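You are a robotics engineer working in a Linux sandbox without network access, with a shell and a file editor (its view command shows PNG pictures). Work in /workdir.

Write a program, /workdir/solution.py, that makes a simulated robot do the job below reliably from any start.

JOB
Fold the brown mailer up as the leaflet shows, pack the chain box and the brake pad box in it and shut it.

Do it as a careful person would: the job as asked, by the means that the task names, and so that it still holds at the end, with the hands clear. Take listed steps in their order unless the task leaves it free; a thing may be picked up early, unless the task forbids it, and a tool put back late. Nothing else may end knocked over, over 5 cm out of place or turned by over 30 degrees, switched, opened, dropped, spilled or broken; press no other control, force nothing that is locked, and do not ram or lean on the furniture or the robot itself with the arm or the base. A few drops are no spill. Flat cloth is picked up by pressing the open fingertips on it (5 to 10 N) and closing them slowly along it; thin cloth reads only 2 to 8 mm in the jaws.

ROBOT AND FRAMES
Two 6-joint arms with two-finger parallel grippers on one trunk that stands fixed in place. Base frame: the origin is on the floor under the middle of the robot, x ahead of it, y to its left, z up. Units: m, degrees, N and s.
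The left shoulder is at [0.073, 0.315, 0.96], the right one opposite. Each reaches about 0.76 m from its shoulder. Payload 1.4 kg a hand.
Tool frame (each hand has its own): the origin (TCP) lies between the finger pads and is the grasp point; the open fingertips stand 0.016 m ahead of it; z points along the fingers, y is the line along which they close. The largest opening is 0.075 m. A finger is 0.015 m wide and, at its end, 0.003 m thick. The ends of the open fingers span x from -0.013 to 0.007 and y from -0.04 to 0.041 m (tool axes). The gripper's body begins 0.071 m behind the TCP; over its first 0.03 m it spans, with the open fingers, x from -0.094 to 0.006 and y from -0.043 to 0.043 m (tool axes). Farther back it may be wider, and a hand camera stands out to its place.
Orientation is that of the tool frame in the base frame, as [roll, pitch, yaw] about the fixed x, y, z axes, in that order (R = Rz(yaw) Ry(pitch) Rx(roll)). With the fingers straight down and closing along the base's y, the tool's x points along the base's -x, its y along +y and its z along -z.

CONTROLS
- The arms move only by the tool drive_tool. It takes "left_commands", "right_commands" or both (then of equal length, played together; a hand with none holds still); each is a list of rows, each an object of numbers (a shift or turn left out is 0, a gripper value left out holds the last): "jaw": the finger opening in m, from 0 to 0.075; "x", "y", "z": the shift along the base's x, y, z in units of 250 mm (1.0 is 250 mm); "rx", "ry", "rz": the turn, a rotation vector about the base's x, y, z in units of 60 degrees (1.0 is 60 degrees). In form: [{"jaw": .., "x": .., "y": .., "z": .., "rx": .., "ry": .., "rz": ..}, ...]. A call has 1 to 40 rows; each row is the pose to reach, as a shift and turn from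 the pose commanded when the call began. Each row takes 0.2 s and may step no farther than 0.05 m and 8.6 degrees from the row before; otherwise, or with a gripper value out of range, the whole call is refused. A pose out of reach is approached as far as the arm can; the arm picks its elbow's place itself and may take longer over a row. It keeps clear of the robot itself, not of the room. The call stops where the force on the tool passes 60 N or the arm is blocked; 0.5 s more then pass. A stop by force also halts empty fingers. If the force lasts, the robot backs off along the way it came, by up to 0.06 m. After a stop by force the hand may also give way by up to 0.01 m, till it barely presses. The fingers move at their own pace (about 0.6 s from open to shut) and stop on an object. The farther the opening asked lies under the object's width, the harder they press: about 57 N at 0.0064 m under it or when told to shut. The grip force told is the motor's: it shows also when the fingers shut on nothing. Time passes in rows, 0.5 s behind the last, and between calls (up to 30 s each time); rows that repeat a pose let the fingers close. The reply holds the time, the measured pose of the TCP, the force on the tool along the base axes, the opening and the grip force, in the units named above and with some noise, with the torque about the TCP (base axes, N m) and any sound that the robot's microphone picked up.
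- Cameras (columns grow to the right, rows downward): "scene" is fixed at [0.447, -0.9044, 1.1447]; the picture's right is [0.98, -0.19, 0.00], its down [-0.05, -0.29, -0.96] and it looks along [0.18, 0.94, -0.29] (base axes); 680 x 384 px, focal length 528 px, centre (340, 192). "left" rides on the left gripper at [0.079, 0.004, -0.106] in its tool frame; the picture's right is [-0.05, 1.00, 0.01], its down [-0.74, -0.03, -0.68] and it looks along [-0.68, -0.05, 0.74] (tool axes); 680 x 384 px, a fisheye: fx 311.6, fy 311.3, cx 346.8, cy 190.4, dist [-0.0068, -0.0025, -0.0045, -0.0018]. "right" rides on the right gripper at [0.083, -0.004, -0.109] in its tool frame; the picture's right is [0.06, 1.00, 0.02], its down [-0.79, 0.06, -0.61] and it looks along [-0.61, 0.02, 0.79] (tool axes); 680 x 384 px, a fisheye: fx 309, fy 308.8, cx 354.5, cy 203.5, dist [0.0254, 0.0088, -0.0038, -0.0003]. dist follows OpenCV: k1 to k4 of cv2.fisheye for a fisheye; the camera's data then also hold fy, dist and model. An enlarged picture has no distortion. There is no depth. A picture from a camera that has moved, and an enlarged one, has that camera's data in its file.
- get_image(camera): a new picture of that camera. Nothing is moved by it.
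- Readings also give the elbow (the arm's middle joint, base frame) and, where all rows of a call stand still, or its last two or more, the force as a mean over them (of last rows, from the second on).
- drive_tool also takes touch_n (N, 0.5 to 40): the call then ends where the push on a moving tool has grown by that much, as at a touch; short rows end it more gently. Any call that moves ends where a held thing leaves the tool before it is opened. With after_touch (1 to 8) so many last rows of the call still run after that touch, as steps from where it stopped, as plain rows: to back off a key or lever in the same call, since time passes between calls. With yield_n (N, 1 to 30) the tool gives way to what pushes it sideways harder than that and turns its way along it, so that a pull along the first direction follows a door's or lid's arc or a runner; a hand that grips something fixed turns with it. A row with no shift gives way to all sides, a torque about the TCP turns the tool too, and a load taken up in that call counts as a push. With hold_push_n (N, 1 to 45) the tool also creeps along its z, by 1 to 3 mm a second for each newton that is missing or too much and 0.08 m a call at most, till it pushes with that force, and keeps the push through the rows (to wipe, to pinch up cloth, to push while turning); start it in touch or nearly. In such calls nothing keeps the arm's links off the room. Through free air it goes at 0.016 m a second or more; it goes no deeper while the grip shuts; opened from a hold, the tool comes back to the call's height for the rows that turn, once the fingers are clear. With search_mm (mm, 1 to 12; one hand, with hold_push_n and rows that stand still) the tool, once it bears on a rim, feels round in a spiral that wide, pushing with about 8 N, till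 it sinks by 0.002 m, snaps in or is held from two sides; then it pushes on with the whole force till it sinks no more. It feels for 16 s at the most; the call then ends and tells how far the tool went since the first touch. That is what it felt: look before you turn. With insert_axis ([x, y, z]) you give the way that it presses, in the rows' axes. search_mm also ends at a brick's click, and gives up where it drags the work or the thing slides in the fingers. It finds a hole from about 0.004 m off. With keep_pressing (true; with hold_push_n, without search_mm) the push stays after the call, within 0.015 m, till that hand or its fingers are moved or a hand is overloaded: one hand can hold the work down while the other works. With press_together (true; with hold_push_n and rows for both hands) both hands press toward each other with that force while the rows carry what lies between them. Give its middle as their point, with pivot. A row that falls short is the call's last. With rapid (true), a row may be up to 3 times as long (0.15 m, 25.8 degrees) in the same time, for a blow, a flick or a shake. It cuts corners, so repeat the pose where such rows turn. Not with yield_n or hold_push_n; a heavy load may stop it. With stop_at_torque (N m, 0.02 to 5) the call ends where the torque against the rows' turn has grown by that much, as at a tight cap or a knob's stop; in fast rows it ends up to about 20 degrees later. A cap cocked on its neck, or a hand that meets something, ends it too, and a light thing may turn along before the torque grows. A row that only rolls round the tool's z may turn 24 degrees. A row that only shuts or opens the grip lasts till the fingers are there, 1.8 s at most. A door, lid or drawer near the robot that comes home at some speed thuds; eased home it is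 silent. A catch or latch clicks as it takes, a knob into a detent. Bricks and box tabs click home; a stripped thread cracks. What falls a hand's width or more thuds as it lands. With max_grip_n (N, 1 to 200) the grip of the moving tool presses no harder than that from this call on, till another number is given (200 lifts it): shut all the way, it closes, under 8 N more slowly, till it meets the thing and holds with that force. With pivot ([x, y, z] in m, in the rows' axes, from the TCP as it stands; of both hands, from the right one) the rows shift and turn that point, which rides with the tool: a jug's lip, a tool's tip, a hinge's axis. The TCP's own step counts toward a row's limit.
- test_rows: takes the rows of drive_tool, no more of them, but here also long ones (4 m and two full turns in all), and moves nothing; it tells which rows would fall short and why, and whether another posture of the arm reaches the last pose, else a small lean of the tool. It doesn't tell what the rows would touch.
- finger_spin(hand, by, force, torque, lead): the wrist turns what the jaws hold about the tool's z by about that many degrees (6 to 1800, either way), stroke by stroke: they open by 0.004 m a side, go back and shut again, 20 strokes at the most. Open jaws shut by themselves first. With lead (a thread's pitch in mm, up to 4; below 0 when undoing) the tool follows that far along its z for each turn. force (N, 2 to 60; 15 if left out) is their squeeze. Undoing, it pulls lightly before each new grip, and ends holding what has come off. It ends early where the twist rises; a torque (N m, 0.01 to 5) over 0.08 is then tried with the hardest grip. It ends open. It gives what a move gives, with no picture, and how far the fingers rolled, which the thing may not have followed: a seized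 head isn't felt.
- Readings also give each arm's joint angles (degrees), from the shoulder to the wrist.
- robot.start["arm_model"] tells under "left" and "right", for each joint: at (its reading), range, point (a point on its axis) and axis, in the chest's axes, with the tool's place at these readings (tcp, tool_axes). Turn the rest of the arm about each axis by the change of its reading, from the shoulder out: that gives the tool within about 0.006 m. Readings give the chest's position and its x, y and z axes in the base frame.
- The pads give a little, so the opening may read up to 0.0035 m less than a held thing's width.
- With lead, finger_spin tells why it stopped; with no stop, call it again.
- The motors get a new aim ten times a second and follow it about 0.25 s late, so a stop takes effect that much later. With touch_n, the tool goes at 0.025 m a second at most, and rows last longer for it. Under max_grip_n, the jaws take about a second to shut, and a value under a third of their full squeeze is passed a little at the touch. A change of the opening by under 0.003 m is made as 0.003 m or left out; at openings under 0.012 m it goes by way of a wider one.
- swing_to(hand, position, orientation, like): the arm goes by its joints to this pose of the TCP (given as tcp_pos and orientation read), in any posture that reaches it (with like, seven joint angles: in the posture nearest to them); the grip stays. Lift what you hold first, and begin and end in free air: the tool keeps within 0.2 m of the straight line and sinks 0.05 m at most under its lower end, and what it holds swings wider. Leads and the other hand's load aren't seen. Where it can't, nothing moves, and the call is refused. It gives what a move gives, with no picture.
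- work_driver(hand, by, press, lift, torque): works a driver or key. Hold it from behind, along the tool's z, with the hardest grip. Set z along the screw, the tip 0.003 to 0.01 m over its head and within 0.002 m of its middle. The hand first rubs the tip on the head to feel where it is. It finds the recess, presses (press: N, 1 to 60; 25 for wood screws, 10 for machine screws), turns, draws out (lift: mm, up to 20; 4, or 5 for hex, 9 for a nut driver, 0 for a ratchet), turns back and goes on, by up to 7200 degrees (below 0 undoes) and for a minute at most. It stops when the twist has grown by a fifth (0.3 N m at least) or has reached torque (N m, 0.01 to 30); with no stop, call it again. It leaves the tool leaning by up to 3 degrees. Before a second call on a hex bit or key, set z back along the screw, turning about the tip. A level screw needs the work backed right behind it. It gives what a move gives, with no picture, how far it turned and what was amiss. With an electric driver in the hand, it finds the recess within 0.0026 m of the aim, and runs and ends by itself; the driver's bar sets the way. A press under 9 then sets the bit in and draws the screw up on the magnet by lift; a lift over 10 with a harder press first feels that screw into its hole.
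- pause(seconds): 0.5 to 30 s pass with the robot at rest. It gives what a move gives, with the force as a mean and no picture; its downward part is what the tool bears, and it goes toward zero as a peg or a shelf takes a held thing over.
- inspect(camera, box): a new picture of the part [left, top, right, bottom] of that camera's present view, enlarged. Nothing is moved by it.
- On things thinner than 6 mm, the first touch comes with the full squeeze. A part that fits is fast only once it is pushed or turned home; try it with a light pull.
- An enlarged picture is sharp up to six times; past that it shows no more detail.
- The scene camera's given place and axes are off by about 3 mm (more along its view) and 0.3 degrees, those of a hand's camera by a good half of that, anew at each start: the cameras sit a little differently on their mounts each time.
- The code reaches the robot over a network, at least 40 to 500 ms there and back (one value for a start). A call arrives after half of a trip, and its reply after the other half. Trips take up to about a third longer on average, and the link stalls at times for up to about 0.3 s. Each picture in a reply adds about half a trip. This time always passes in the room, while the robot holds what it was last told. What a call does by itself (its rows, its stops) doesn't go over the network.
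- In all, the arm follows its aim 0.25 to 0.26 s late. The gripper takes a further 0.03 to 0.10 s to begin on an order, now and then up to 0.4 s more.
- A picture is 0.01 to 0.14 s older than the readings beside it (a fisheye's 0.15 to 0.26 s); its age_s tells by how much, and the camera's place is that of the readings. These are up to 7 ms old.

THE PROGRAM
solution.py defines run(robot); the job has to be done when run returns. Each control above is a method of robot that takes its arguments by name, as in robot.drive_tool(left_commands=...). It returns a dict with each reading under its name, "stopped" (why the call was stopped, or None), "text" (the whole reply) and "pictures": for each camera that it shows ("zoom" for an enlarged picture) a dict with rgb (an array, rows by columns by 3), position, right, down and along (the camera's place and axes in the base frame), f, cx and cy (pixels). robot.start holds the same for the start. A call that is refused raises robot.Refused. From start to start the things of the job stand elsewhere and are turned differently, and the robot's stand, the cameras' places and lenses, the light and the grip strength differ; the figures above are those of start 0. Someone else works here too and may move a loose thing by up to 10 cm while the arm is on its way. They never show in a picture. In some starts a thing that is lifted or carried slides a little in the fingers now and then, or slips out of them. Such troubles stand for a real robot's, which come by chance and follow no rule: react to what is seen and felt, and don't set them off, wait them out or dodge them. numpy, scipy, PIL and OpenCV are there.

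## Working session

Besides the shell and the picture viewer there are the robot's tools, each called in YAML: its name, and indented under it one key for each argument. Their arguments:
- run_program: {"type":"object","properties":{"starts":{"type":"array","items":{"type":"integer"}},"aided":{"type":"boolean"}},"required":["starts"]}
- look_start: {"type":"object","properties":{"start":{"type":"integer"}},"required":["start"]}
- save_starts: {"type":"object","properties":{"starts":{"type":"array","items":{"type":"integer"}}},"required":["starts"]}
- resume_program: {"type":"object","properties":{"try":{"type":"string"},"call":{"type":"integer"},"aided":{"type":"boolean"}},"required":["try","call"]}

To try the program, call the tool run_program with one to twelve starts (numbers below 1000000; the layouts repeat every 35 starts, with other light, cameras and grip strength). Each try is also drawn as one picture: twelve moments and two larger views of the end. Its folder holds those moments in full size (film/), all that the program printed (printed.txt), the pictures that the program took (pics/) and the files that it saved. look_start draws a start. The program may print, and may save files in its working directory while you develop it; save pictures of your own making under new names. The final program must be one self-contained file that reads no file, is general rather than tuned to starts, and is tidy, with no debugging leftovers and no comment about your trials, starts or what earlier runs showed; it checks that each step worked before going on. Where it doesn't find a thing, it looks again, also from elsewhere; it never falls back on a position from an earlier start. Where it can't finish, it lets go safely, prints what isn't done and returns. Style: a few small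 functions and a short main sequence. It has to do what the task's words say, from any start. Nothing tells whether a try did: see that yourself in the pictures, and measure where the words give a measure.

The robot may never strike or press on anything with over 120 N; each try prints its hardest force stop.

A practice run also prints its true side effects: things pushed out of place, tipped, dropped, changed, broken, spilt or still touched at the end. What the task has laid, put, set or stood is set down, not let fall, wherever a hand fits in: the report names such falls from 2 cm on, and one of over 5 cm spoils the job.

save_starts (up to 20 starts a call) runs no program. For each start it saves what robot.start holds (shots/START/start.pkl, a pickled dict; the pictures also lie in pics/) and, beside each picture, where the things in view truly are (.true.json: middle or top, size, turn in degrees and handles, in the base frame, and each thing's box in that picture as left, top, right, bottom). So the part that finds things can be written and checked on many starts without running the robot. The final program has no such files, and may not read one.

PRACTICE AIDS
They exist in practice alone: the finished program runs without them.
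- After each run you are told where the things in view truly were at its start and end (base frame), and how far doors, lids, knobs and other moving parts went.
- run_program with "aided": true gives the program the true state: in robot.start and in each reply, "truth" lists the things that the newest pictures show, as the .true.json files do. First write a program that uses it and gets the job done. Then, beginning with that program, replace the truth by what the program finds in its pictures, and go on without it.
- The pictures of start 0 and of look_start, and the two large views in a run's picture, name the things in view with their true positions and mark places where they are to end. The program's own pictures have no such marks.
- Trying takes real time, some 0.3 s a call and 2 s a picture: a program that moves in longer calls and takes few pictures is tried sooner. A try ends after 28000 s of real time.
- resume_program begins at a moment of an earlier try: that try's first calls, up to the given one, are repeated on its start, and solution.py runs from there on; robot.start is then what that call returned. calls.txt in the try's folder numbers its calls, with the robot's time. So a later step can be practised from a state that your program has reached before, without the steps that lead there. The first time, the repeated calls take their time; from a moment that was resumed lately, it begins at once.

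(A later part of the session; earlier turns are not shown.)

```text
truly, at the end (base frame, m): brown mailer middle [0.525, 0.01, 0.733], turned -64.0 degrees; chain box middle [0.529, 0.018, 0.744], turned 115.0 degrees; brown mailer inside top [0.528, 0.011, 0.735], turned -64.0 degrees; brake pad box middle [0.524, 0.016, 0.762], turned 114.0 degrees; brown mailer left wall top middle [0.485, 0.091, 0.796], turned to 89.6 degrees (shut 90.0, open 0.0); brown mailer left lid wing middle [0.488, 0.081, 0.809], turned to 94.0 degrees (shut 90.0, open 0.0); brown mailer left outer wall middle [0.484, 0.094, 0.765], turned to 89.6 degrees (shut 90.0, open 0.0); brown mailer left inner wall middle [0.487, 0.087, 0.765], turned to 89.7 degrees (shut 90.0, open 0.0); brown mailer right wall top middle [0.564, -0.071, 0.797], turned to 81.4 degrees (shut 90.0, open 0.0); brown mailer right lid wing middle [0.558, -0.063, 0.809], turned to 95.2 degrees (shut 90.0, open 0.0); brown mailer right outer wall middle [0.566, -0.074, 0.765], turned to 89.6 degrees (shut 90.0, open 0.0); brown mailer right inner wall middle [0.563, -0.068, 0.766], turned to 97.9 degrees (shut 90.0, open 0.0); brown mailer tuck flap middle [0.475, -0.015, 0.847], turned to 60.6 degrees (shut 90.0, open 0.0); brown mailer lid middle [0.535, 0.015, 0.827], turned to 53.6 degrees (shut 90.0, open 0.0); brown mailer front wall middle [0.477, -0.014, 0.764], turned to 90.6 degrees (shut 90.0, open 0.0); brown mailer back wall middle [0.573, 0.033, 0.765], turned to 89.9 degrees (shut 90.0, open 0.0)
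truly, parts that move: brown mailer front wall turns from 90 (shut) to 0 (open) degrees: 0 at the start, 0 to 140.4 on the way, 90.6 at the end; brown mailer left front ear turns from 90 (shut) to 0 (open) degrees: -0 at the start, -11.4 to 144.1 on the way, 89.5 at the end; brown mailer left outer wall turns from 90 (shut) to 0 (open) degrees: -0 at the start, -1.5 to 90.4 on the way, 89.6 at the end; brown mailer right front ear turns from 90 (shut) to 0 (open) degrees: -0 at the start, -11.4 to 144 on the way, 89.5 at the end; brown mailer left wall top turns from 90 (shut) to 0 (open) degrees: 0 at the start, -0.7 to 99.9 on the way, 89.6 at the end; brown mailer left inner wall turns from 90 (shut) to 0 (open) degrees: 0 at the start, -0.6 to 109.8 on the way, 89.7 at the end; brown mailer right outer wall turns from 90 (shut) to 0 (open) degrees: -0 at the start, -0 to 91.6 on the way, 89.6 at the end; brown mailer back wall turns from 90 (shut) to 0 (open) degrees: -0 at the start, -0 to 140.9 on the way, 89.9 at the end
FAILED S18 shutting the lid @761 shutting the lid failed: a place is out of reach for the right hand

start 48: the program ran to its end; ended at 1471 s after 623 calls; force stops 0; side effects: none; picture: runs/082_start48/film.png
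truly, at the start (base frame, m): brown mailer middle [0.421, 0.018, 0.748], turned -94.0 degrees; chain box middle [0.41, 0.432, 0.756], turned -71.0 degrees; brown mailer inside top [0.425, 0.018, 0.749], turned -94.0 degrees; brake pad box middle [0.425, -0.266, 0.754], turned -121.0 degrees; brown mailer left front ear middle [0.346, 0.138, 0.748], turned to -0.0 degrees (shut 90.0, open 0.0); brown mailer right front ear middle [0.329, -0.089, 0.748], turned to -0.0 degrees (shut 90.0, open 0.0); brown mailer right wall top middle [0.409, -0.141, 0.748], turned to 0.0 degrees (shut 90.0, open 0.0); brown mailer right outer wall middle [0.412, -0.107, 0.748], turned to -0.0 degrees (shut 90.0, open 0.0); brown mailer right inner wall middle [0.407, -0.176, 0.748], turned to 0.0 degrees (shut 90.0, open 0.0); brown mailer front wall middle [0.336, 0.024, 0.748], turned to 0.0 degrees (shut 90.0, open 0.0); brown mailer left outer wall middle [0.431, 0.143, 0.748], turned to -0.0 degrees (shut 90.0, open 0.0); brown mailer left wall top middle [0.434, 0.177, 0.748], turned to 0.0 degrees (shut 90.0, open 0.0); brown mailer left inner wall middle [0.436, 0.212, 0.748], turned to 0.0 degrees (shut 90.0, open 0.0); brown mailer right back ear middle [0.497, -0.102, 0.748], turned to 0.0 degrees (shut 90.0, open 0.0); brown mailer left back ear middle [0.514, 0.125, 0.748], turned to 0.0 degrees (shut 90.0, open 0.0); brown mailer back wall middle [0.507, 0.011, 0.748], turned to -0.0 degrees (shut 90.0, open 0.0)
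truly, at the end (base frame, m): brown mailer middle [0.422, -0.004, 0.748], turned -85.0 degrees; chain box middle [0.436, -0.004, 0.759], turned -87.0 degrees; brown mailer inside top [0.426, -0.004, 0.749], turned -85.0 degrees; brake pad box middle [0.429, 0.001, 0.776], turned -85.0 degrees; brown mailer left wall top middle [0.414, 0.086, 0.811], turned to 81.3 degrees (shut 90.0, open 0.0); brown mailer left outer wall middle [0.414, 0.089, 0.779], turned to 89.6 degrees (shut 90.0, open 0.0); brown mailer left inner wall middle [0.415, 0.082, 0.781], turned to 98.0 degrees (shut 90.0, open 0.0); brown mailer left lid wing middle [0.416, 0.075, 0.785], turned to 95.7 degrees (shut 90.0, open 0.0); brown mailer right wall top middle [0.43, -0.094, 0.811], turned to 87.8 degrees (shut 90.0, open 0.0); brown mailer right outer wall middle [0.43, -0.097, 0.779], turned to 89.6 degrees (shut 90.0, open 0.0); brown mailer right lid wing middle [0.43, -0.084, 0.785], turned to 94.9 degrees (shut 90.0, open 0.0); brown mailer right inner wall middle [0.429, -0.09, 0.78], turned to 91.5 degrees (shut 90.0, open 0.0); brown mailer lid middle [0.422, -0.004, 0.808], turned to 91.4 degrees (shut 90.0, open 0.0); brown mailer tuck flap middle [0.371, -0.008, 0.778], turned to 88.2 degrees (shut 90.0, open 0.0); brown mailer front wall middle [0.368, -0.009, 0.779], turned to 89.2 degrees (shut 90.0, open 0.0); brown mailer back wall middle [0.475, 0.001, 0.779], turned to 91.1 degrees (shut 90.0, open 0.0)
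truly, parts that move: brown mailer left front ear turns from 90 (shut) to 0 (open) degrees: -0 at the start, -17.5 to 144.5 on the way, 89.5 at the end; brown mailer right front ear turns from 90 (shut) to 0 (open) degrees: -0 at the start, -17.5 to 143.9 on the way, 89.5 at the end; brown mailer right wall top turns from 90 (shut) to 0 (open) degrees: 0 at the start, -0.3 to 94.2 on the way, 87.8 at the end; brown mailer right outer wall turns from 90 (shut) to 0 (open) degrees: -0 at the start, -0 to 90.7 on the way, 89.6 at the end; brown mailer right inner wall turns from 90 (shut) to 0 (open) degrees: 0 at the start, 0 to 111.6 on the way, 91.5 at the end; brown mailer front wall turns from 90 (shut) to 0 (open) degrees: 0 at the start, 0 to 142.6 on the way, 89.2 at the end; brown mailer left outer wall turns from 90 (shut) to 0 (open) degrees: -0 at the start, -2 to 90.4 on the way, 89.6 at the end; brown mailer left wall top turns from 90 (shut) to 0 (open) degrees: 0 at the start, -0.2 to 99.8 on the way, 81.3 at the end
reached S19 @623

start 49: the program ran to its end; ended at 1649 s after 757 calls; force stops 0; side effects: none; picture: runs/082_start49/film.png
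truly, at the start (base frame, m): brown mailer middle [0.383, -0.099, 0.745], turned -51.0 degrees; chain box middle [0.36, 0.234, 0.753], turned 178.0 degrees; brown mailer inside top [0.386, -0.097, 0.746], turned -51.0 degrees; brake pad box middle [0.279, -0.382, 0.752], turned 62.0 degrees; brown mailer right front ear middle [0.388, -0.241, 0.745], turned to -0.0 degrees (shut 90.0, open 0.0); brown mailer front wall middle [0.316, -0.153, 0.745], turned to 0.0 degrees (shut 90.0, open 0.0); brown mailer left wall top middle [0.283, 0.026, 0.745], turned to 0.0 degrees (shut 90.0, open 0.0); brown mailer left inner wall middle [0.261, 0.052, 0.745], turned to 0.0 degrees (shut 90.0, open 0.0); brown mailer left outer wall middle [0.305, -0.002, 0.745], turned to -0.0 degrees (shut 90.0, open 0.0); brown mailer right outer wall middle [0.461, -0.197, 0.745], turned to -0.0 degrees (shut 90.0, open 0.0); brown mailer left front ear middle [0.246, -0.063, 0.745], turned to -0.0 degrees (shut 90.0, open 0.0); brown mailer right wall top middle [0.483, -0.224, 0.745], turned to 0.0 degrees (shut 90.0, open 0.0); brown mailer left back ear middle [0.377, 0.042, 0.745], turned to 0.0 degrees (shut 90.0, open 0.0); brown mailer right inner wall middle [0.504, -0.251, 0.745], turned to 0.0 degrees (shut 90.0, open 0.0); brown mailer left lid wing middle [0.449, 0.089, 0.745], turned to 0.0 degrees (shut 90.0, open 0.0); brown mailer back wall middle [0.45, -0.046, 0.745], turned to -0.0 degrees (shut 90.0, open 0.0)
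truly, at the end (base frame, m): brown mailer middle [0.525, 0.014, 0.745], turned -62.0 degrees; chain box middle [0.527, 0.019, 0.756], turned 116.0 degrees; brown mailer inside top [0.529, 0.016, 0.746], turned -62.0 degrees; brake pad box middle [0.522, 0.015, 0.774], turned 115.0 degrees; brown mailer left wall top middle [0.483, 0.094, 0.808], turned to 88.6 degrees (shut 90.0, open 0.0); brown mailer left lid wing middle [0.487, 0.084, 0.821], turned to 95.1 degrees (shut 90.0, open 0.0); brown mailer left outer wall middle [0.482, 0.097, 0.776], turned to 89.6 degrees (shut 90.0, open 0.0); brown mailer left inner wall middle [0.485, 0.09, 0.777], turned to 90.8 degrees (shut 90.0, open 0.0); brown mailer right wall top middle [0.567, -0.066, 0.808], turned to 82.9 degrees (shut 90.0, open 0.0); brown mailer right lid wing middle [0.561, -0.058, 0.821], turned to 94.1 degrees (shut 90.0, open 0.0); brown mailer right outer wall middle [0.569, -0.069, 0.776], turned to 89.6 degrees (shut 90.0, open 0.0); brown mailer right inner wall middle [0.565, -0.063, 0.778], turned to 96.4 degrees (shut 90.0, open 0.0); brown mailer tuck flap middle [0.477, -0.012, 0.859], turned to 60.0 degrees (shut 90.0, open 0.0); brown mailer lid middle [0.536, 0.02, 0.839], turned to 53.6 degrees (shut 90.0, open 0.0); brown mailer front wall middle [0.478, -0.011, 0.776], turned to 90.6 degrees (shut 90.0, open 0.0); brown mailer back wall middle [0.573, 0.039, 0.776], turned to 89.5 degrees (shut 90.0, open 0.0)
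truly, parts that move: brown mailer right front ear turns from 90 (shut) to 0 (open) degrees: -0 at the start, -20.6 to 145.7 on the way, 89.5 at the end; brown mailer front wall turns from 90 (shut) to 0 (open) degrees: 0 at the start, 0 to 143.8 on the way, 90.6 at the end; brown mailer left wall top turns from 90 (shut) to 0 (open) degrees: 0 at the start, -0.1 to 99.9 on the way, 88.6 at the end; brown mailer left inner wall turns from 90 (shut) to 0 (open) degrees: 0 at the start, 0 to 107.7 on the way, 90.8 at the end; brown mailer left outer wall turns from 90 (shut) to 0 (open) degrees: -0 at the start, -1.5 to 90.4 on the way, 89.6 at the end; brown mailer right outer wall turns from 90 (shut) to 0 (open) degrees: -0 at the start, -0 to 90.7 on the way, 89.6 at the end; brown mailer left front ear turns from 90 (shut) to 0 (open) degrees: -0 at the start, -20.6 to 143.9 on the way, 89.5 at the end; brown mailer right wall top turns from 90 (shut) to 0 (open) degrees: 0 at the start, -0.2 to 95.3 on the way, 82.9 at the end
FAILED S18 shutting the lid @757 shutting the lid failed: a place is out of reach for the right hand

start 50: the program ran to its end; ended at 1705 s after 748 calls; force stops 1, the hardest at 60 N; side effects: none; picture: runs/082_start50/film.png
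truly, at the start (base frame, m): brown mailer middle [0.436, 0.067, 0.742], turned -141.0 degrees; chain box middle [0.467, 0.339, 0.75], turned 106.0 degrees; brown mailer inside top [0.438, 0.064, 0.743], turned -141.0 degrees; brake pad box middle [0.406, -0.393, 0.75], turned 154.0 degrees; brown mailer front wall middle [0.382, 0.133, 0.742], turned to 0.0 degrees (shut 90.0, open 0.0); brown mailer left front ear middle [0.471, 0.204, 0.742], turned to -0.0 degrees (shut 90.0, open 0.0); brown mailer right inner wall middle [0.285, -0.056, 0.742], turned to 0.0 degrees (shut 90.0, open 0.0); brown mailer right front ear middle [0.294, 0.06, 0.742], turned to -0.0 degrees (shut 90.0, open 0.0); brown mailer right wall top middle [0.312, -0.034, 0.742], turned to 0.0 degrees (shut 90.0, open 0.0); brown mailer right back ear middle [0.4, -0.07, 0.742], turned to 0.0 degrees (shut 90.0, open 0.0); brown mailer right outer wall middle [0.339, -0.012, 0.742], turned to -0.0 degrees (shut 90.0, open 0.0); brown mailer left outer wall middle [0.533, 0.146, 0.742], turned to -0.0 degrees (shut 90.0, open 0.0); brown mailer right lid wing middle [0.461, -0.131, 0.742], turned to 0.0 degrees (shut 90.0, open 0.0); brown mailer left wall top middle [0.56, 0.168, 0.742], turned to 0.0 degrees (shut 90.0, open 0.0); brown mailer back wall middle [0.49, 0.0, 0.742], turned to -0.0 degrees (shut 90.0, open 0.0); brown mailer left inner wall middle [0.586, 0.189, 0.742], turned to 0.0 degrees (shut 90.0, open 0.0)
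truly, at the end (base frame, m): brown mailer middle [0.537, -0.008, 0.742], turned -63.0 degrees; chain box middle [0.545, -0.004, 0.753], turned 115.0 degrees; brown mailer inside top [0.541, -0.006, 0.743], turned -63.0 degrees; brake pad box middle [0.54, -0.008, 0.772], turned -65.0 degrees; brown mailer left wall top middle [0.497, 0.073, 0.806], turned to 81.9 degrees (shut 90.0, open 0.0); brown mailer left lid wing middle [0.5, 0.063, 0.819], turned to 94.6 degrees (shut 90.0, open 0.0); brown mailer left outer wall middle [0.495, 0.076, 0.774], turned to 89.6 degrees (shut 90.0, open 0.0); brown mailer left inner wall middle [0.498, 0.069, 0.775], turned to 97.3 degrees (shut 90.0, open 0.0); brown mailer tuck flap middle [0.488, -0.033, 0.86], turned to 58.5 degrees (shut 90.0, open 0.0); brown mailer right lid wing middle [0.572, -0.081, 0.819], turned to 94.4 degrees (shut 90.0, open 0.0); brown mailer right wall top middle [0.578, -0.089, 0.806], turned to 78.1 degrees (shut 90.0, open 0.0); brown mailer right outer wall middle [0.579, -0.092, 0.774], turned to 89.7 degrees (shut 90.0, open 0.0); brown mailer right inner wall middle [0.576, -0.085, 0.775], turned to 101.1 degrees (shut 90.0, open 0.0); brown mailer lid middle [0.549, -0.002, 0.837], turned to 52.0 degrees (shut 90.0, open 0.0); brown mailer front wall middle [0.489, -0.032, 0.773], turned to 90.6 degrees (shut 90.0, open 0.0); brown mailer back wall middle [0.585, 0.016, 0.774], turned to 90.0 degrees (shut 90.0, open 0.0)
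truly, parts that move: brown mailer front wall turns from 90 (shut) to 0 (open) degrees: 0 at the start, 0 to 140.6 on the way, 90.6 at the end; brown mailer left front ear turns from 90 (shut) to 0 (open) degrees: -0 at the start, -11.8 to 144.4 on the way, 89.5 at the end; brown mailer right inner wall turns from 90 (shut) to 0 (open) degrees: 0 at the start, 0 to 110.4 on the way, 101.1 at the end; brown mailer right front ear turns from 90 (shut) to 0 (open) degrees: -0 at the start, -11.8 to 143.9 on the way, 89.5 at the end; brown mailer right wall top turns from 90 (shut) to 0 (open) degrees: 0 at the start, -0.3 to 83 on the way, 78.1 at the end; brown mailer right back ear turns from 90 (shut) to 0 (open) degrees: 0 at the start, -7.8 to 138.1 on the way, 89.5 at the end; brown mailer right outer wall turns from 90 (shut) to 0 (open) degrees: -0 at the start, -0 to 91.6 on the way, 89.7 at the end; brown mailer left outer wall turns from 90 (shut) to 0 (open) degrees: -0 at the start, -2.1 to 90.4 on the way, 89.6 at the end
reached S19 @748
```

```bash
cd /workdir; head -30 runs/082_start41/log.txt | cut -c1-150; echo ==45; sed -n '/^S13/,$p' runs/082_start45/log.txt | cut -c1-150; for s in 46 47 49 50; do echo == $s; sed -n '/^S18/,$p' runs/082_start$s/log.txt | cut -c1-130; done
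```

```text
survey 20 [365.1 172.9 -53.7] res [0.48, 0.69, 0.48] G [-9.1  0.2  0.3] cpu 10
S0 @64 moving the chain box aside
S1 @70 moving the brake pad box aside
  trouble @88 a place is out of reach for the right hand
S2 @93 laying the blank square
S3 @297 lifting a wing
  trouble @298 a place is out of reach for the left hand
  trouble @303 a place is out of reach for the left hand
  trouble @308 a place is out of reach for the left hand
  trouble @313 a place is out of reach for the left hand
==45
S13 @438 packing the chain box
  >>#449 left hand OOR: row 3 (row 3: the arm would meet the robot's body; short by 0.007 m and 5.0 degrees)
  trouble @449 a finger came down on the chain box
  #456 see[0.6 0.7 0.1] lw=-7/1 rw=2/1 
  >>#468 left hand OOR: row 3 (row 3: the arm would meet the robot's body; short by 0.007 m and 5.0 degrees)
  trouble @468 a finger came down on the chain box
  #475 see[1.4 0.3 0. ] lw=-7/1 rw=2/1 
  >>#487 left hand OOR: row 3 (row 3: the arm would meet the robot's body; short by 0.007 m and 5.0 degrees)
  trouble @487 a finger came down on the chain box
  #494 see[0.6 0.4 0.3] lw=-7/1 rw=2/1 
  >>#506 left hand OOR: row 3 (row 3: the arm would meet the robot's body; short by 0.006 m and 5.0 degrees)
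  trouble @506 a finger came down on the chain box
== 46
S18 @601 shutting the lid
  #607 see[ 0.5 -0.4 -0.4] l=-3/-1 tf=53/53 lw=96/94 rw=98/94 
  >>#620 stopped in row 1 (right hand): the held thing left the tool; the commanded pose is now the measured one
  >>#636 stopped in row 5 (right hand): the held thing left the tool; the commanded pose is now the measured one
  #649 see[-0.9  0.2 -0.8] l=33/39 tf=56/57 lw=96/94 rw=98/94 
  not done @649 [428.5   7.4 -81.6] M[0.3 0.9 0.8] lbe=90 lfe=90 liw=94 low=90 lwt=86 lw=94 rfe=90 riw=93 row=90 rwt=86 rw=94 tf=5
  #653 see[-0.8  2.7 -0.9] l=33/39 tf=56/57 lw=96/94 rw=98/94 
  trouble @657 the holding hand slipped off
  #665 see[-1.2  3.2 -0.9] l=33/32 tf=56/57 lw=96/94 rw=98/94 
  trouble @668 the holding hand slipped off
  #676 see[ 0.   0.1 -0.9] l=33/32 tf=56/57 lw=96/94 rw=98/94 
  #682 see[ 0.5  2.2 -0.2] l=33/32 tf=56/57 lw=96/94 rw=98/94 
  trouble @683 a place is out of reach for the right hand
== 47
S18 @618 shutting the lid
  #624 see[ 1.5  0.3 -0.5] l=-3/-1 tf=55/54 lw=95/94 rw=103/96 
  SABOTAGE tuck_flap
  #662 see[-0.9  0.6 -1.2] l=56/54 tf=46/48 lw=95/94 rw=103/95 
  not done @662 [402.1   0.  -88.7] M[0.6 0.9 1.2] lbe=90 lfe=90 liw=98 low=90 lwt=82 lw=94 l=54 rfe=90 riw=98 row=90 rwt=81 rw=95
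  #666 see[-0.   1.5 -1.2] l=56/54 tf=46/48 lw=95/94 rw=103/95 
  #672 see[-0.9  1.7 -1.3] l=56/54 tf=46/48 lw=95/94 rw=103/95 
  #703 see[-0.  -0.6 -0.1] l=54/54 tf=57/61 lw=95/94 rw=103/95 
  not done @703 [457.9  -2.7 -76.6] M[-0.6  0.2  0.1] lbe=90 lfe=90 liw=90 low=90 lwt=90 lw=94 l=54 rfe=90 riw=98 row=90 rwt=81 rw
  #707 see[-0.2  2.4 -0.5] l=54/54 tf=57/61 lw=95/94 rw=103/95 
  #713 see[-0.2  2.8 -0.5] l=54/54 tf=57/61 lw=95/94 rw=103/95 
  #744 see[-0.3 -0.3 -0.7] l=55/54 tf=60/61 lw=95/94 rw=103/95 
  not done @744 [517.5  12.2 -64.1] M[-0.1  0.4  0.7] lbe=90 lfe=90 liw=90 low=90 lwt=90 lw=94 rfe=90 riw=98 row=90 rwt=81 rw=95 t
  #748 see[ 0.2 -2.  -0.8] l=55/54 tf=60/61 lw=95/94 rw=103/95 
  #754 see[ 2.1 -3.6 -1.2] l=55/54 tf=60/61 lw=95/94 rw=103/96 
  trouble @754 a place is out of reach for the right hand
== 49
S18 @614 shutting the lid
  #620 see[ 2.1 -0.   0.3] l=-1/-1 tf=53/54 lw=96/95 rw=101/94 
  SABOTAGE tuck_flap
  #658 see[-0.1 -0.2  0.8] l=55/85 tf=47/47 lw=96/95 rw=101/94 
  not done @658 [414.    1.6 -84.6] M[-0.2  0.1 -0.8] lbe=90 lfe=90 liw=97 low=90 lwt=82 lw=95 rfe=90 riw=96 row=90 rwt=83 rw=94 t
  #662 see[0.  1.1 0.4] l=55/85 tf=47/47 lw=96/95 rw=101/94 
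  #668 see[0.1 1.3 0.6] l=55/54 tf=47/47 lw=96/95 rw=101/94 
  #699 see[ 0.3 -0.6  0.4] l=52/52 tf=57/59 lw=96/95 rw=101/94 
  not done @699 [470.5   2.8 -75. ] M[-0.7 -0.2 -0.4] lbe=90 lfe=90 liw=95 low=90 lwt=85 lw=95 l=52 rfe=90 row=90 rwt=83 rw=94 tf=
  #703 see[0.3 2.  0.8] l=52/52 tf=57/59 lw=96/95 rw=101/94 
  #709 see[0.6 1.3 0.4] l=52/52 tf=57/59 lw=96/95 rw=101/94 
  #740 see[-0.9  1.   0.6] l=54/54 tf=56/60 lw=96/95 rw=101/94 
  not done @740 [527.3  14.  -61.7] M[ 1.4  0.3 -0.6] lbe=90 lfe=90 liw=91 low=90 lwt=89 lw=95 rfe=90 riw=96 row=90 rwt=83 rw=94 t
  #744 see[-0.9 -2.3  0.4] l=54/54 tf=56/60 lw=96/95 rw=101/94 
  #750 see[ 1.7 -2.6 -0.4] l=54/54 tf=56/60 lw=96/95 rw=101/94 
  trouble @750 a place is out of reach for the right hand
== 50
S18 @622 shutting the lid
  #628 see[ 1.7  0.4 -0.2] l=-2/-1 tf=51/53 lw=98/95 rw=98/95 
  SABOTAGE tuck_flap
  #666 see[ 0.4 -0.1 -0.4] l=56/54 tf=43/46 lw=98/95 rw=98/95 
  not done @666 [420.7 -18.5 -86.1] M[-0.2 -0.4  0.4] lbe=90 lfe=90 liw=98 low=90 lwt=82 lw=95 l=54 riw=101 row=90 rwt=78 rw=95 tf
  #670 see[ 0.8 -0.5 -0.6] l=56/54 tf=43/46 lw=98/95 rw=98/95 
  #676 see[ 0.9  0.1 -0.5] l=56/54 tf=43/46 lw=98/95 rw=98/95 
  #707 see[ 0.6  1.3 -0.5] l=55/54 tf=56/60 lw=98/95 rw=98/94 
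  not done @707 [477.9 -18.8 -74.2] M[ 1.1 -0.9  0.5] lbe=90 lfe=90 liw=98 low=90 lwt=82 lw=95 l=54 rfe=90 riw=101 rwt=78 rw=94 tf
  #711 see[ 0.4  2.8 -0.8] l=55/54 tf=56/60 lw=98/95 rw=98/94 
  #717 see[-0.1  1.2 -0.5] l=55/54 tf=56/60 lw=98/95 rw=98/94 
  #748 see[ 0.5 -0.7 -0.3] l=90/54 tf=90/58 lw=98/95 rw=98/94 
```

```bash
cd /workdir; for s in 32 34 42 43 44 45 46 47 48 49 50; do awk -v s=$s '/^S[0-9]/{st=$1} /trouble|not done|observe failed|>>/{ if (st!="S18" && !(s==45 && st=="S13")) print s, st, substr($0,1,130)}' runs/082_start$s/log.txt; done
```

```text
32 S11   >>#380 heard: click, click
32 S12   not done @457 [441.6   3.9 -87.8] M[-1.4  0.5 -0.5] liw=109 low=90 lwt=70 lw=1 rbe=90 rfe=90 riw=98 row=90 rwt=82 rw=1
32 S12   >>#520 heard: click, click
34 S11   >>#402 heard: click, click
34 S12   >>#470 heard: click, click
42 S11   >>#401 heard: click, click
42 S12   >>#472 heard: click, click
43 S6   not done @243 [412.3  -5.8 -88.6] M[-2.3 -1.1 -0.5] lbe=-1 lfe=-5 lw=2 rbe=-1 rfe=-5 rw=16 tf=-1
43 S11   >>#424 heard: click, click
43 S12   >>#490 heard: click, click
44 S11   >>#370 heard: click, click
44 S12   >>#441 heard: click, click
45 S11   >>#369 heard: click, click
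45 S12   >>#431 heard: click, click
46 S11   >>#388 heard: click, click
46 S12   >>#454 heard: click, click
47 S11   >>#396 heard: click, click
47 S12   >>#461 heard: click, click
48 S11   >>#363 heard: click, click
48 S12   >>#430 heard: click, click
49 S6   not done @224 [410.9   0.  -88.3] M[ 0.2  0.2 -0.1] lbe=-1 lfe=-9 lw=2 l=1 rbe=-1 rfe=-9 rw=18 tf=-1
49 S11   >>#403 heard: click, click
49 S12   >>#467 heard: click, click
50 S11   >>#374 heard: click, click
50 S12   >>#405 stopped in row 7 (left hand): the force on the tool passed its limit at 60 N (the readings are from after the stop); the 
50 S12   trouble @405 a move fell short (stopped in row 7 (left hand): the force on the tool passed its limit at 60 N (the readings are f
50 S12   >>#476 heard: click, click
```

```bash
cd /workdir; dev/tr 603 646 082_start46; echo; n=$(grep '^S18' runs/082_start48/log.txt | sed 's/.*@\([0-9]*\).*/\1/'); dev/tr $((n+8)) $((n+27)) 082_start48
```

```text
#603 L[-93 0 65] e[-1 0 1] w6 | 
#604 L[-100 -10 52] e[-8 -10 -12] p[0 0 -28] w8 | liw=94
#605 R[171 15 196] e[-1 -1 2] w75 | 
#608 R[186 -16 130] e[1 -1 0] w50 | 
#609 R[15 60 210] e[0 -1 2] w50 | 
#610 R[15 49 201] e[0 -1 0] w50 | 
#611 R[14 34 194] e[-1 1 1] w50 | tf=57 l=5
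#612 R[15 26 186] e[0 1 2] w50 | tf=64 l=7
#613 R[15 21 177] e[0 -1 1] p[0 0 -1] w50 | tf=73 l=9 bw=91
#614 R[15 20 169] e[0 -1 3] p[0 0 -1] w50 | tf=82
#615 R[16 19 158] e[1 -3 1] p[0 0 -2] w50 | tf=96
#616 R[14 16 139] e[-1 4 4] p[0 1 -2] w50 | tf=108 l=11
#617 R[14 3 127] e[-1 3 0] p[1 0 -3] w50 | tf=112 l=23
#618 L[-100 -11 52] e[-8 -10 -12] p[0 0 -28] w7 R[15 -7 119] e[0 1 0] p[1 0 -4] w50 | l=31
#619 R[16 -16 109] e[1 -3 -3] p[1 -1 -5] w50 | tf=108 l=43
#620 L[-89 2 65] e[3 2 1] p[0 0 -28] w6 R[15 -19 105] e[0 -3 -2] p[1 0 -5] w50 | l=48
#620 >> stopped in row 1 (right hand): the held thing left the tool; the commanded pose is now the measured one
#621 L[-149 -59 18] e[-57 -59 -47] p[0 0 -28] w6 R[18 -21 101] e[3 -5 -5] p[1 0 -5] w50 | tf=105 l=50
#622 R[20 -23 96] e[5 -5 -7] p[1 1 -4] w49 | M[413 13 -84] l=56
#623 R[21 -18 96] e[6 1 -5] p[0 2 -4] w48 | M[419 13 -83] l=57
#624 R[18 -18 96] e[3 3 -1] p[-1 3 -3] w48 | M[424 15 -83] tf=102
#625 R[15 -17 95] e[0 5 2] p[-2 2 -4] w48 | M[426 17 -83]
#626 R[13 -18 93] e[-2 5 6] p[-2 2 -5] w48 | fw=91
#627 R[11 -19 90] e[-4 7 10] p[-2 1 -6] w49 | M[427 19 -83] tf=106
#628 L[-99 -7 58] e[-7 -6 -7] w6 | 
#629 L[-185 -15 129] e[0 0 0] w6 | 
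#630 L[-185 -15 130] e[0 0 0] w0 | 
#632 L[-62 -2 127] e[0 0 0] w0 | 
#633 L[-59 -8 114] e[3 7 5] w0 | 
#634 L[-56 -9 110] e[6 13 11] p[-1 -1 -1] w0 | 
#635 L[-55 -12 105] e[7 13 14] p[-2 -4 -3] w0 | 
#636 L[-45 -16 112] e[17 9 21] p[-2 -4 -3] w0 R[23 -29 96] e[-24 14 -11] w48 | M[419 15 -81] tf=98
#636 >> stopped in row 5 (right hand): the held thing left the tool; the commanded pose is now the measured one
#637 L[-69 -67 77] e[-7 -42 -13] p[-2 -4 -4] w0 R[49 -43 105] e[2 0 -2] w48 | M[424 14 -82] tf=74 l=61
#638 R[187 -15 129] e[2 0 -1] w48 | 
#639 L[-69 -68 67] e[-7 -40 -13] p[-2 -4 -4] w0 | tf=64 l=39
#640 L[-64 -44 62] e[-2 -15 -7] p[-1 1 -2] w0 | M[429 12 -83]
#641 L[-74 -53 52] e[-12 -24 -17] p[0 0 -8] w0 | 
#643 L[-59 -42 66] e[3 -13 -3] w0 | M[431 9 -83]
#644 L[-180 -25 131] e[5 -10 1] w0 | M[429 7 -81]
#646 R[173 16 193] e[1 -1 -1] w75 | tf=57

#587 R[15 60 209] e[0 -1 1] w50 | 
#588 R[16 50 200] e[1 -1 0] w50 | 
#589 R[14 35 194] e[-1 2 1] w50 | tf=56 l=4
#590 R[15 25 185] e[0 0 1] w50 | tf=64 l=7 bw=91
#591 R[15 22 176] e[0 0 0] w50 | tf=73 l=9
#592 R[14 20 168] e[-1 -2 2] w50 | tf=82
#593 R[15 20 160] e[0 -3 2] p[0 0 -1] w50 | tf=93
#594 R[15 11 137] e[0 0 1] p[0 1 -1] w50 | tf=104 l=17
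#595 R[15 -1 128] e[0 0 1] p[0 1 -2] w50 | tf=106 l=27
#596 R[15 -9 119] e[0 0 0] p[0 1 -2] w50 | l=35
#597 R[16 -15 110] e[1 -2 -2] p[0 1 -3] w50 | l=42
#598 R[16 -17 105] e[1 -1 -2] p[0 2 -3] w49 | tf=110 l=46
#599 R[16 -17 101] e[1 1 -2] p[0 2 -3] w48 | tf=113 l=48
#600 R[16 -18 99] e[1 0 -1] p[-1 3 -3] w48 | l=50
#601 R[16 -20 95] e[1 0 -2] p[-1 3 -3] w49 | l=54
#602 R[16 -21 91] e[1 1 -1] p[-1 3 -3] w48 | l=57
#603 R[16 -23 86] e[1 1 -1] p[-2 4 -4] w49 | l=60
#604 R[16 -25 79] e[1 0 -1] p[-2 4 -4] w48 | l=65
#605 L[-90 0 68] e[3 0 3] w4 | 
#606 L[-184 -15 129] e[1 0 -1] w4 R[16 -24 80] e[1 1 0] p[-2 4 -4] w49 | M[420 -4 -86] tf=111
```

```bash
cd /workdir; dev/tr 674 696 082_start47; dev/st 668 696 082_start49;  dev/st 676 704 082_start50; echo; dev/tr 392 408 082_start50
```

```text
#674 R[-30 -134 100] e[0 0 0] w60 | 
#675 R[-30 -120 101] e[0 -1 0] w60 | tf=54 l=52
#676 R[-30 -114 85] e[0 -3 0] w60 | tf=69
#677 R[-30 -105 72] e[0 -2 0] p[0 1 0] w60 | tf=84 l=54
#678 R[-30 -94 64] e[0 -1 0] p[0 1 0] w60 | tf=95
#679 R[-30 -85 58] e[0 -2 1] p[0 2 0] w60 | tf=102 bw=89
#680 R[-29 -84 51] e[1 -6 -1] p[0 2 -1] w60 | l=56
#681 R[-28 -80 51] e[2 -3 0] p[-1 4 0] w60 | M[407 0 -85] lwt=86 liw=94
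#682 L[-100 -6 52] e[-8 -7 -12] p[0 0 -28] w8 R[-28 -69 48] e[2 4 4] p[-1 5 0] w59 | M[420 7 -78] lwt=90 liw=91 tf=100
#683 R[-30 -69 41] e[0 4 3] p[-2 5 -1] w59 | 
#684 R[-31 -68 35] e[-1 3 4] p[-2 5 -2] w59 | tf=96 l=58
#685 L[-92 4 64] e[0 4 0] w6 R[-32 -60 39] e[-2 12 7] p[-2 5 -2] w60 | M[432 7 -77] tf=93 l=55
#686 L[-186 -17 128] e[-1 -2 -2] w6 R[-34 -57 42] e[-5 15 11] p[-2 5 -2] w60 | M[443 8 -79] tf=77 l=54
#687 L[-186 -15 129] e[-1 0 -1] w0 | 
#688 L[-63 -2 127] e[-1 0 0] w0 R[-35 -55 43] e[-5 16 11] p[-2 5 -2] w60 | M[453 -1 -76] tf=65
#689 L[-63 -15 110] e[-1 1 0] w0 | M[456 -1 -76] tf=62 l=57
#690 L[-61 -21 101] e[1 1 1] w0 R[-34 -56 42] e[-4 15 10] p[-2 5 -2] w60 | M[458 -2 -76]
#691 L[-63 -27 89] e[-1 -2 -1] w0 R[-35 -55 43] e[-5 17 11] p[-2 5 -2] w60 | tf=61 l=54
#692 R[-3 -85 64] e[-1 0 -1] w60 | 
#693 R[186 -15 130] e[1 0 0] w60 | 
#694 L[-63 -28 80] e[0 0 0] w0 | 
#695 L[-62 -29 70] e[0 0 1] w0 | 
#696 L[-78 -41 52] e[-16 -12 -17] p[0 0 -8] w0 | 
671:tf=53 l=52 672:tf=69 673:tf=82 l=54 674:tf=95 bw=89 675:tf=102 676:l=56 678:M[416 3 -84] lwt=83 679:M[426 5 -81] tf=98 l=58 681:M[451 12 -76] liw=95 tf=88 l=51 682:tf=86 684:M[464 3 -75] tf=75 685:M[467 4 -75] tf=72 l=55 687:M[470 3 -75] tf=70 688:tf=60 
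679:tf=53 l=51 680:tf=70 681:tf=84 682:tf=96 683:tf=102 l=53 bw=89 684:l=55 686:M[434 -14 -80] tf=99 687:M[440 -12 -78] 688:tf=96 l=57 689:M[449 -11 -75] tf=93 l=55 690:M[460 -8 -77] tf=81 l=51 692:M[471 -18 -75] tf=70 693:M[475 -19 -74] tf=65 l=56 694:M[477 -20 -74] tf=60 l=54 

#392 L[-192 -2 32] e[6 -1 -2] p[9 0 -3] w40 | liw=13 lwt=13
#393 L[-190 -1 50] e[4 -1 2] p[6 0 -1] w40 | low=6
#394 L[-183 -2 62] e[4 -2 2] p[6 0 -2] w40 | low=13
#395 L[-177 -4 70] e[4 -4 -1] p[5 0 -3] w40 | low=19
#396 L[-171 -5 73] e[-1 -5 -4] p[5 0 -4] w40 | liw=11 low=22
#397 L[-225 0 37] e[0 0 1] w40 | liw=0 lwt=1 low=5
#398 R[92 -27 44] e[2 -4 -4] p[0 0 -15] w9 | 
#399 L[-186 -15 130] e[-1 0 0] w40 | 
#400 L[-231 -20 167] e[0 0 0] w75 | 
#403 L[-186 -15 129] e[-1 0 -1] w0 R[90 -26 44] e[2 -4 -4] p[0 0 -15] w9 | 
#404 L[-241 -11 6] e[-1 0 0] w0 | 
#405 L[-197 7 3] e[-26 17 -2] w0 R[107 -20 48] e[19 1 0] p[0 0 -15] w10 | M[427 -17 -88]
#405 >> stopped in row 7 (left hand): the force on the tool passed its limit at 60 N (the readings are from after the stop); the commanded pose is now the measured one
#407 L[-184 -18 126] e[1 -3 -4] w0 R[103 -21 47] e[-4 -1 0] w9 | M[425 -12 -88]
```

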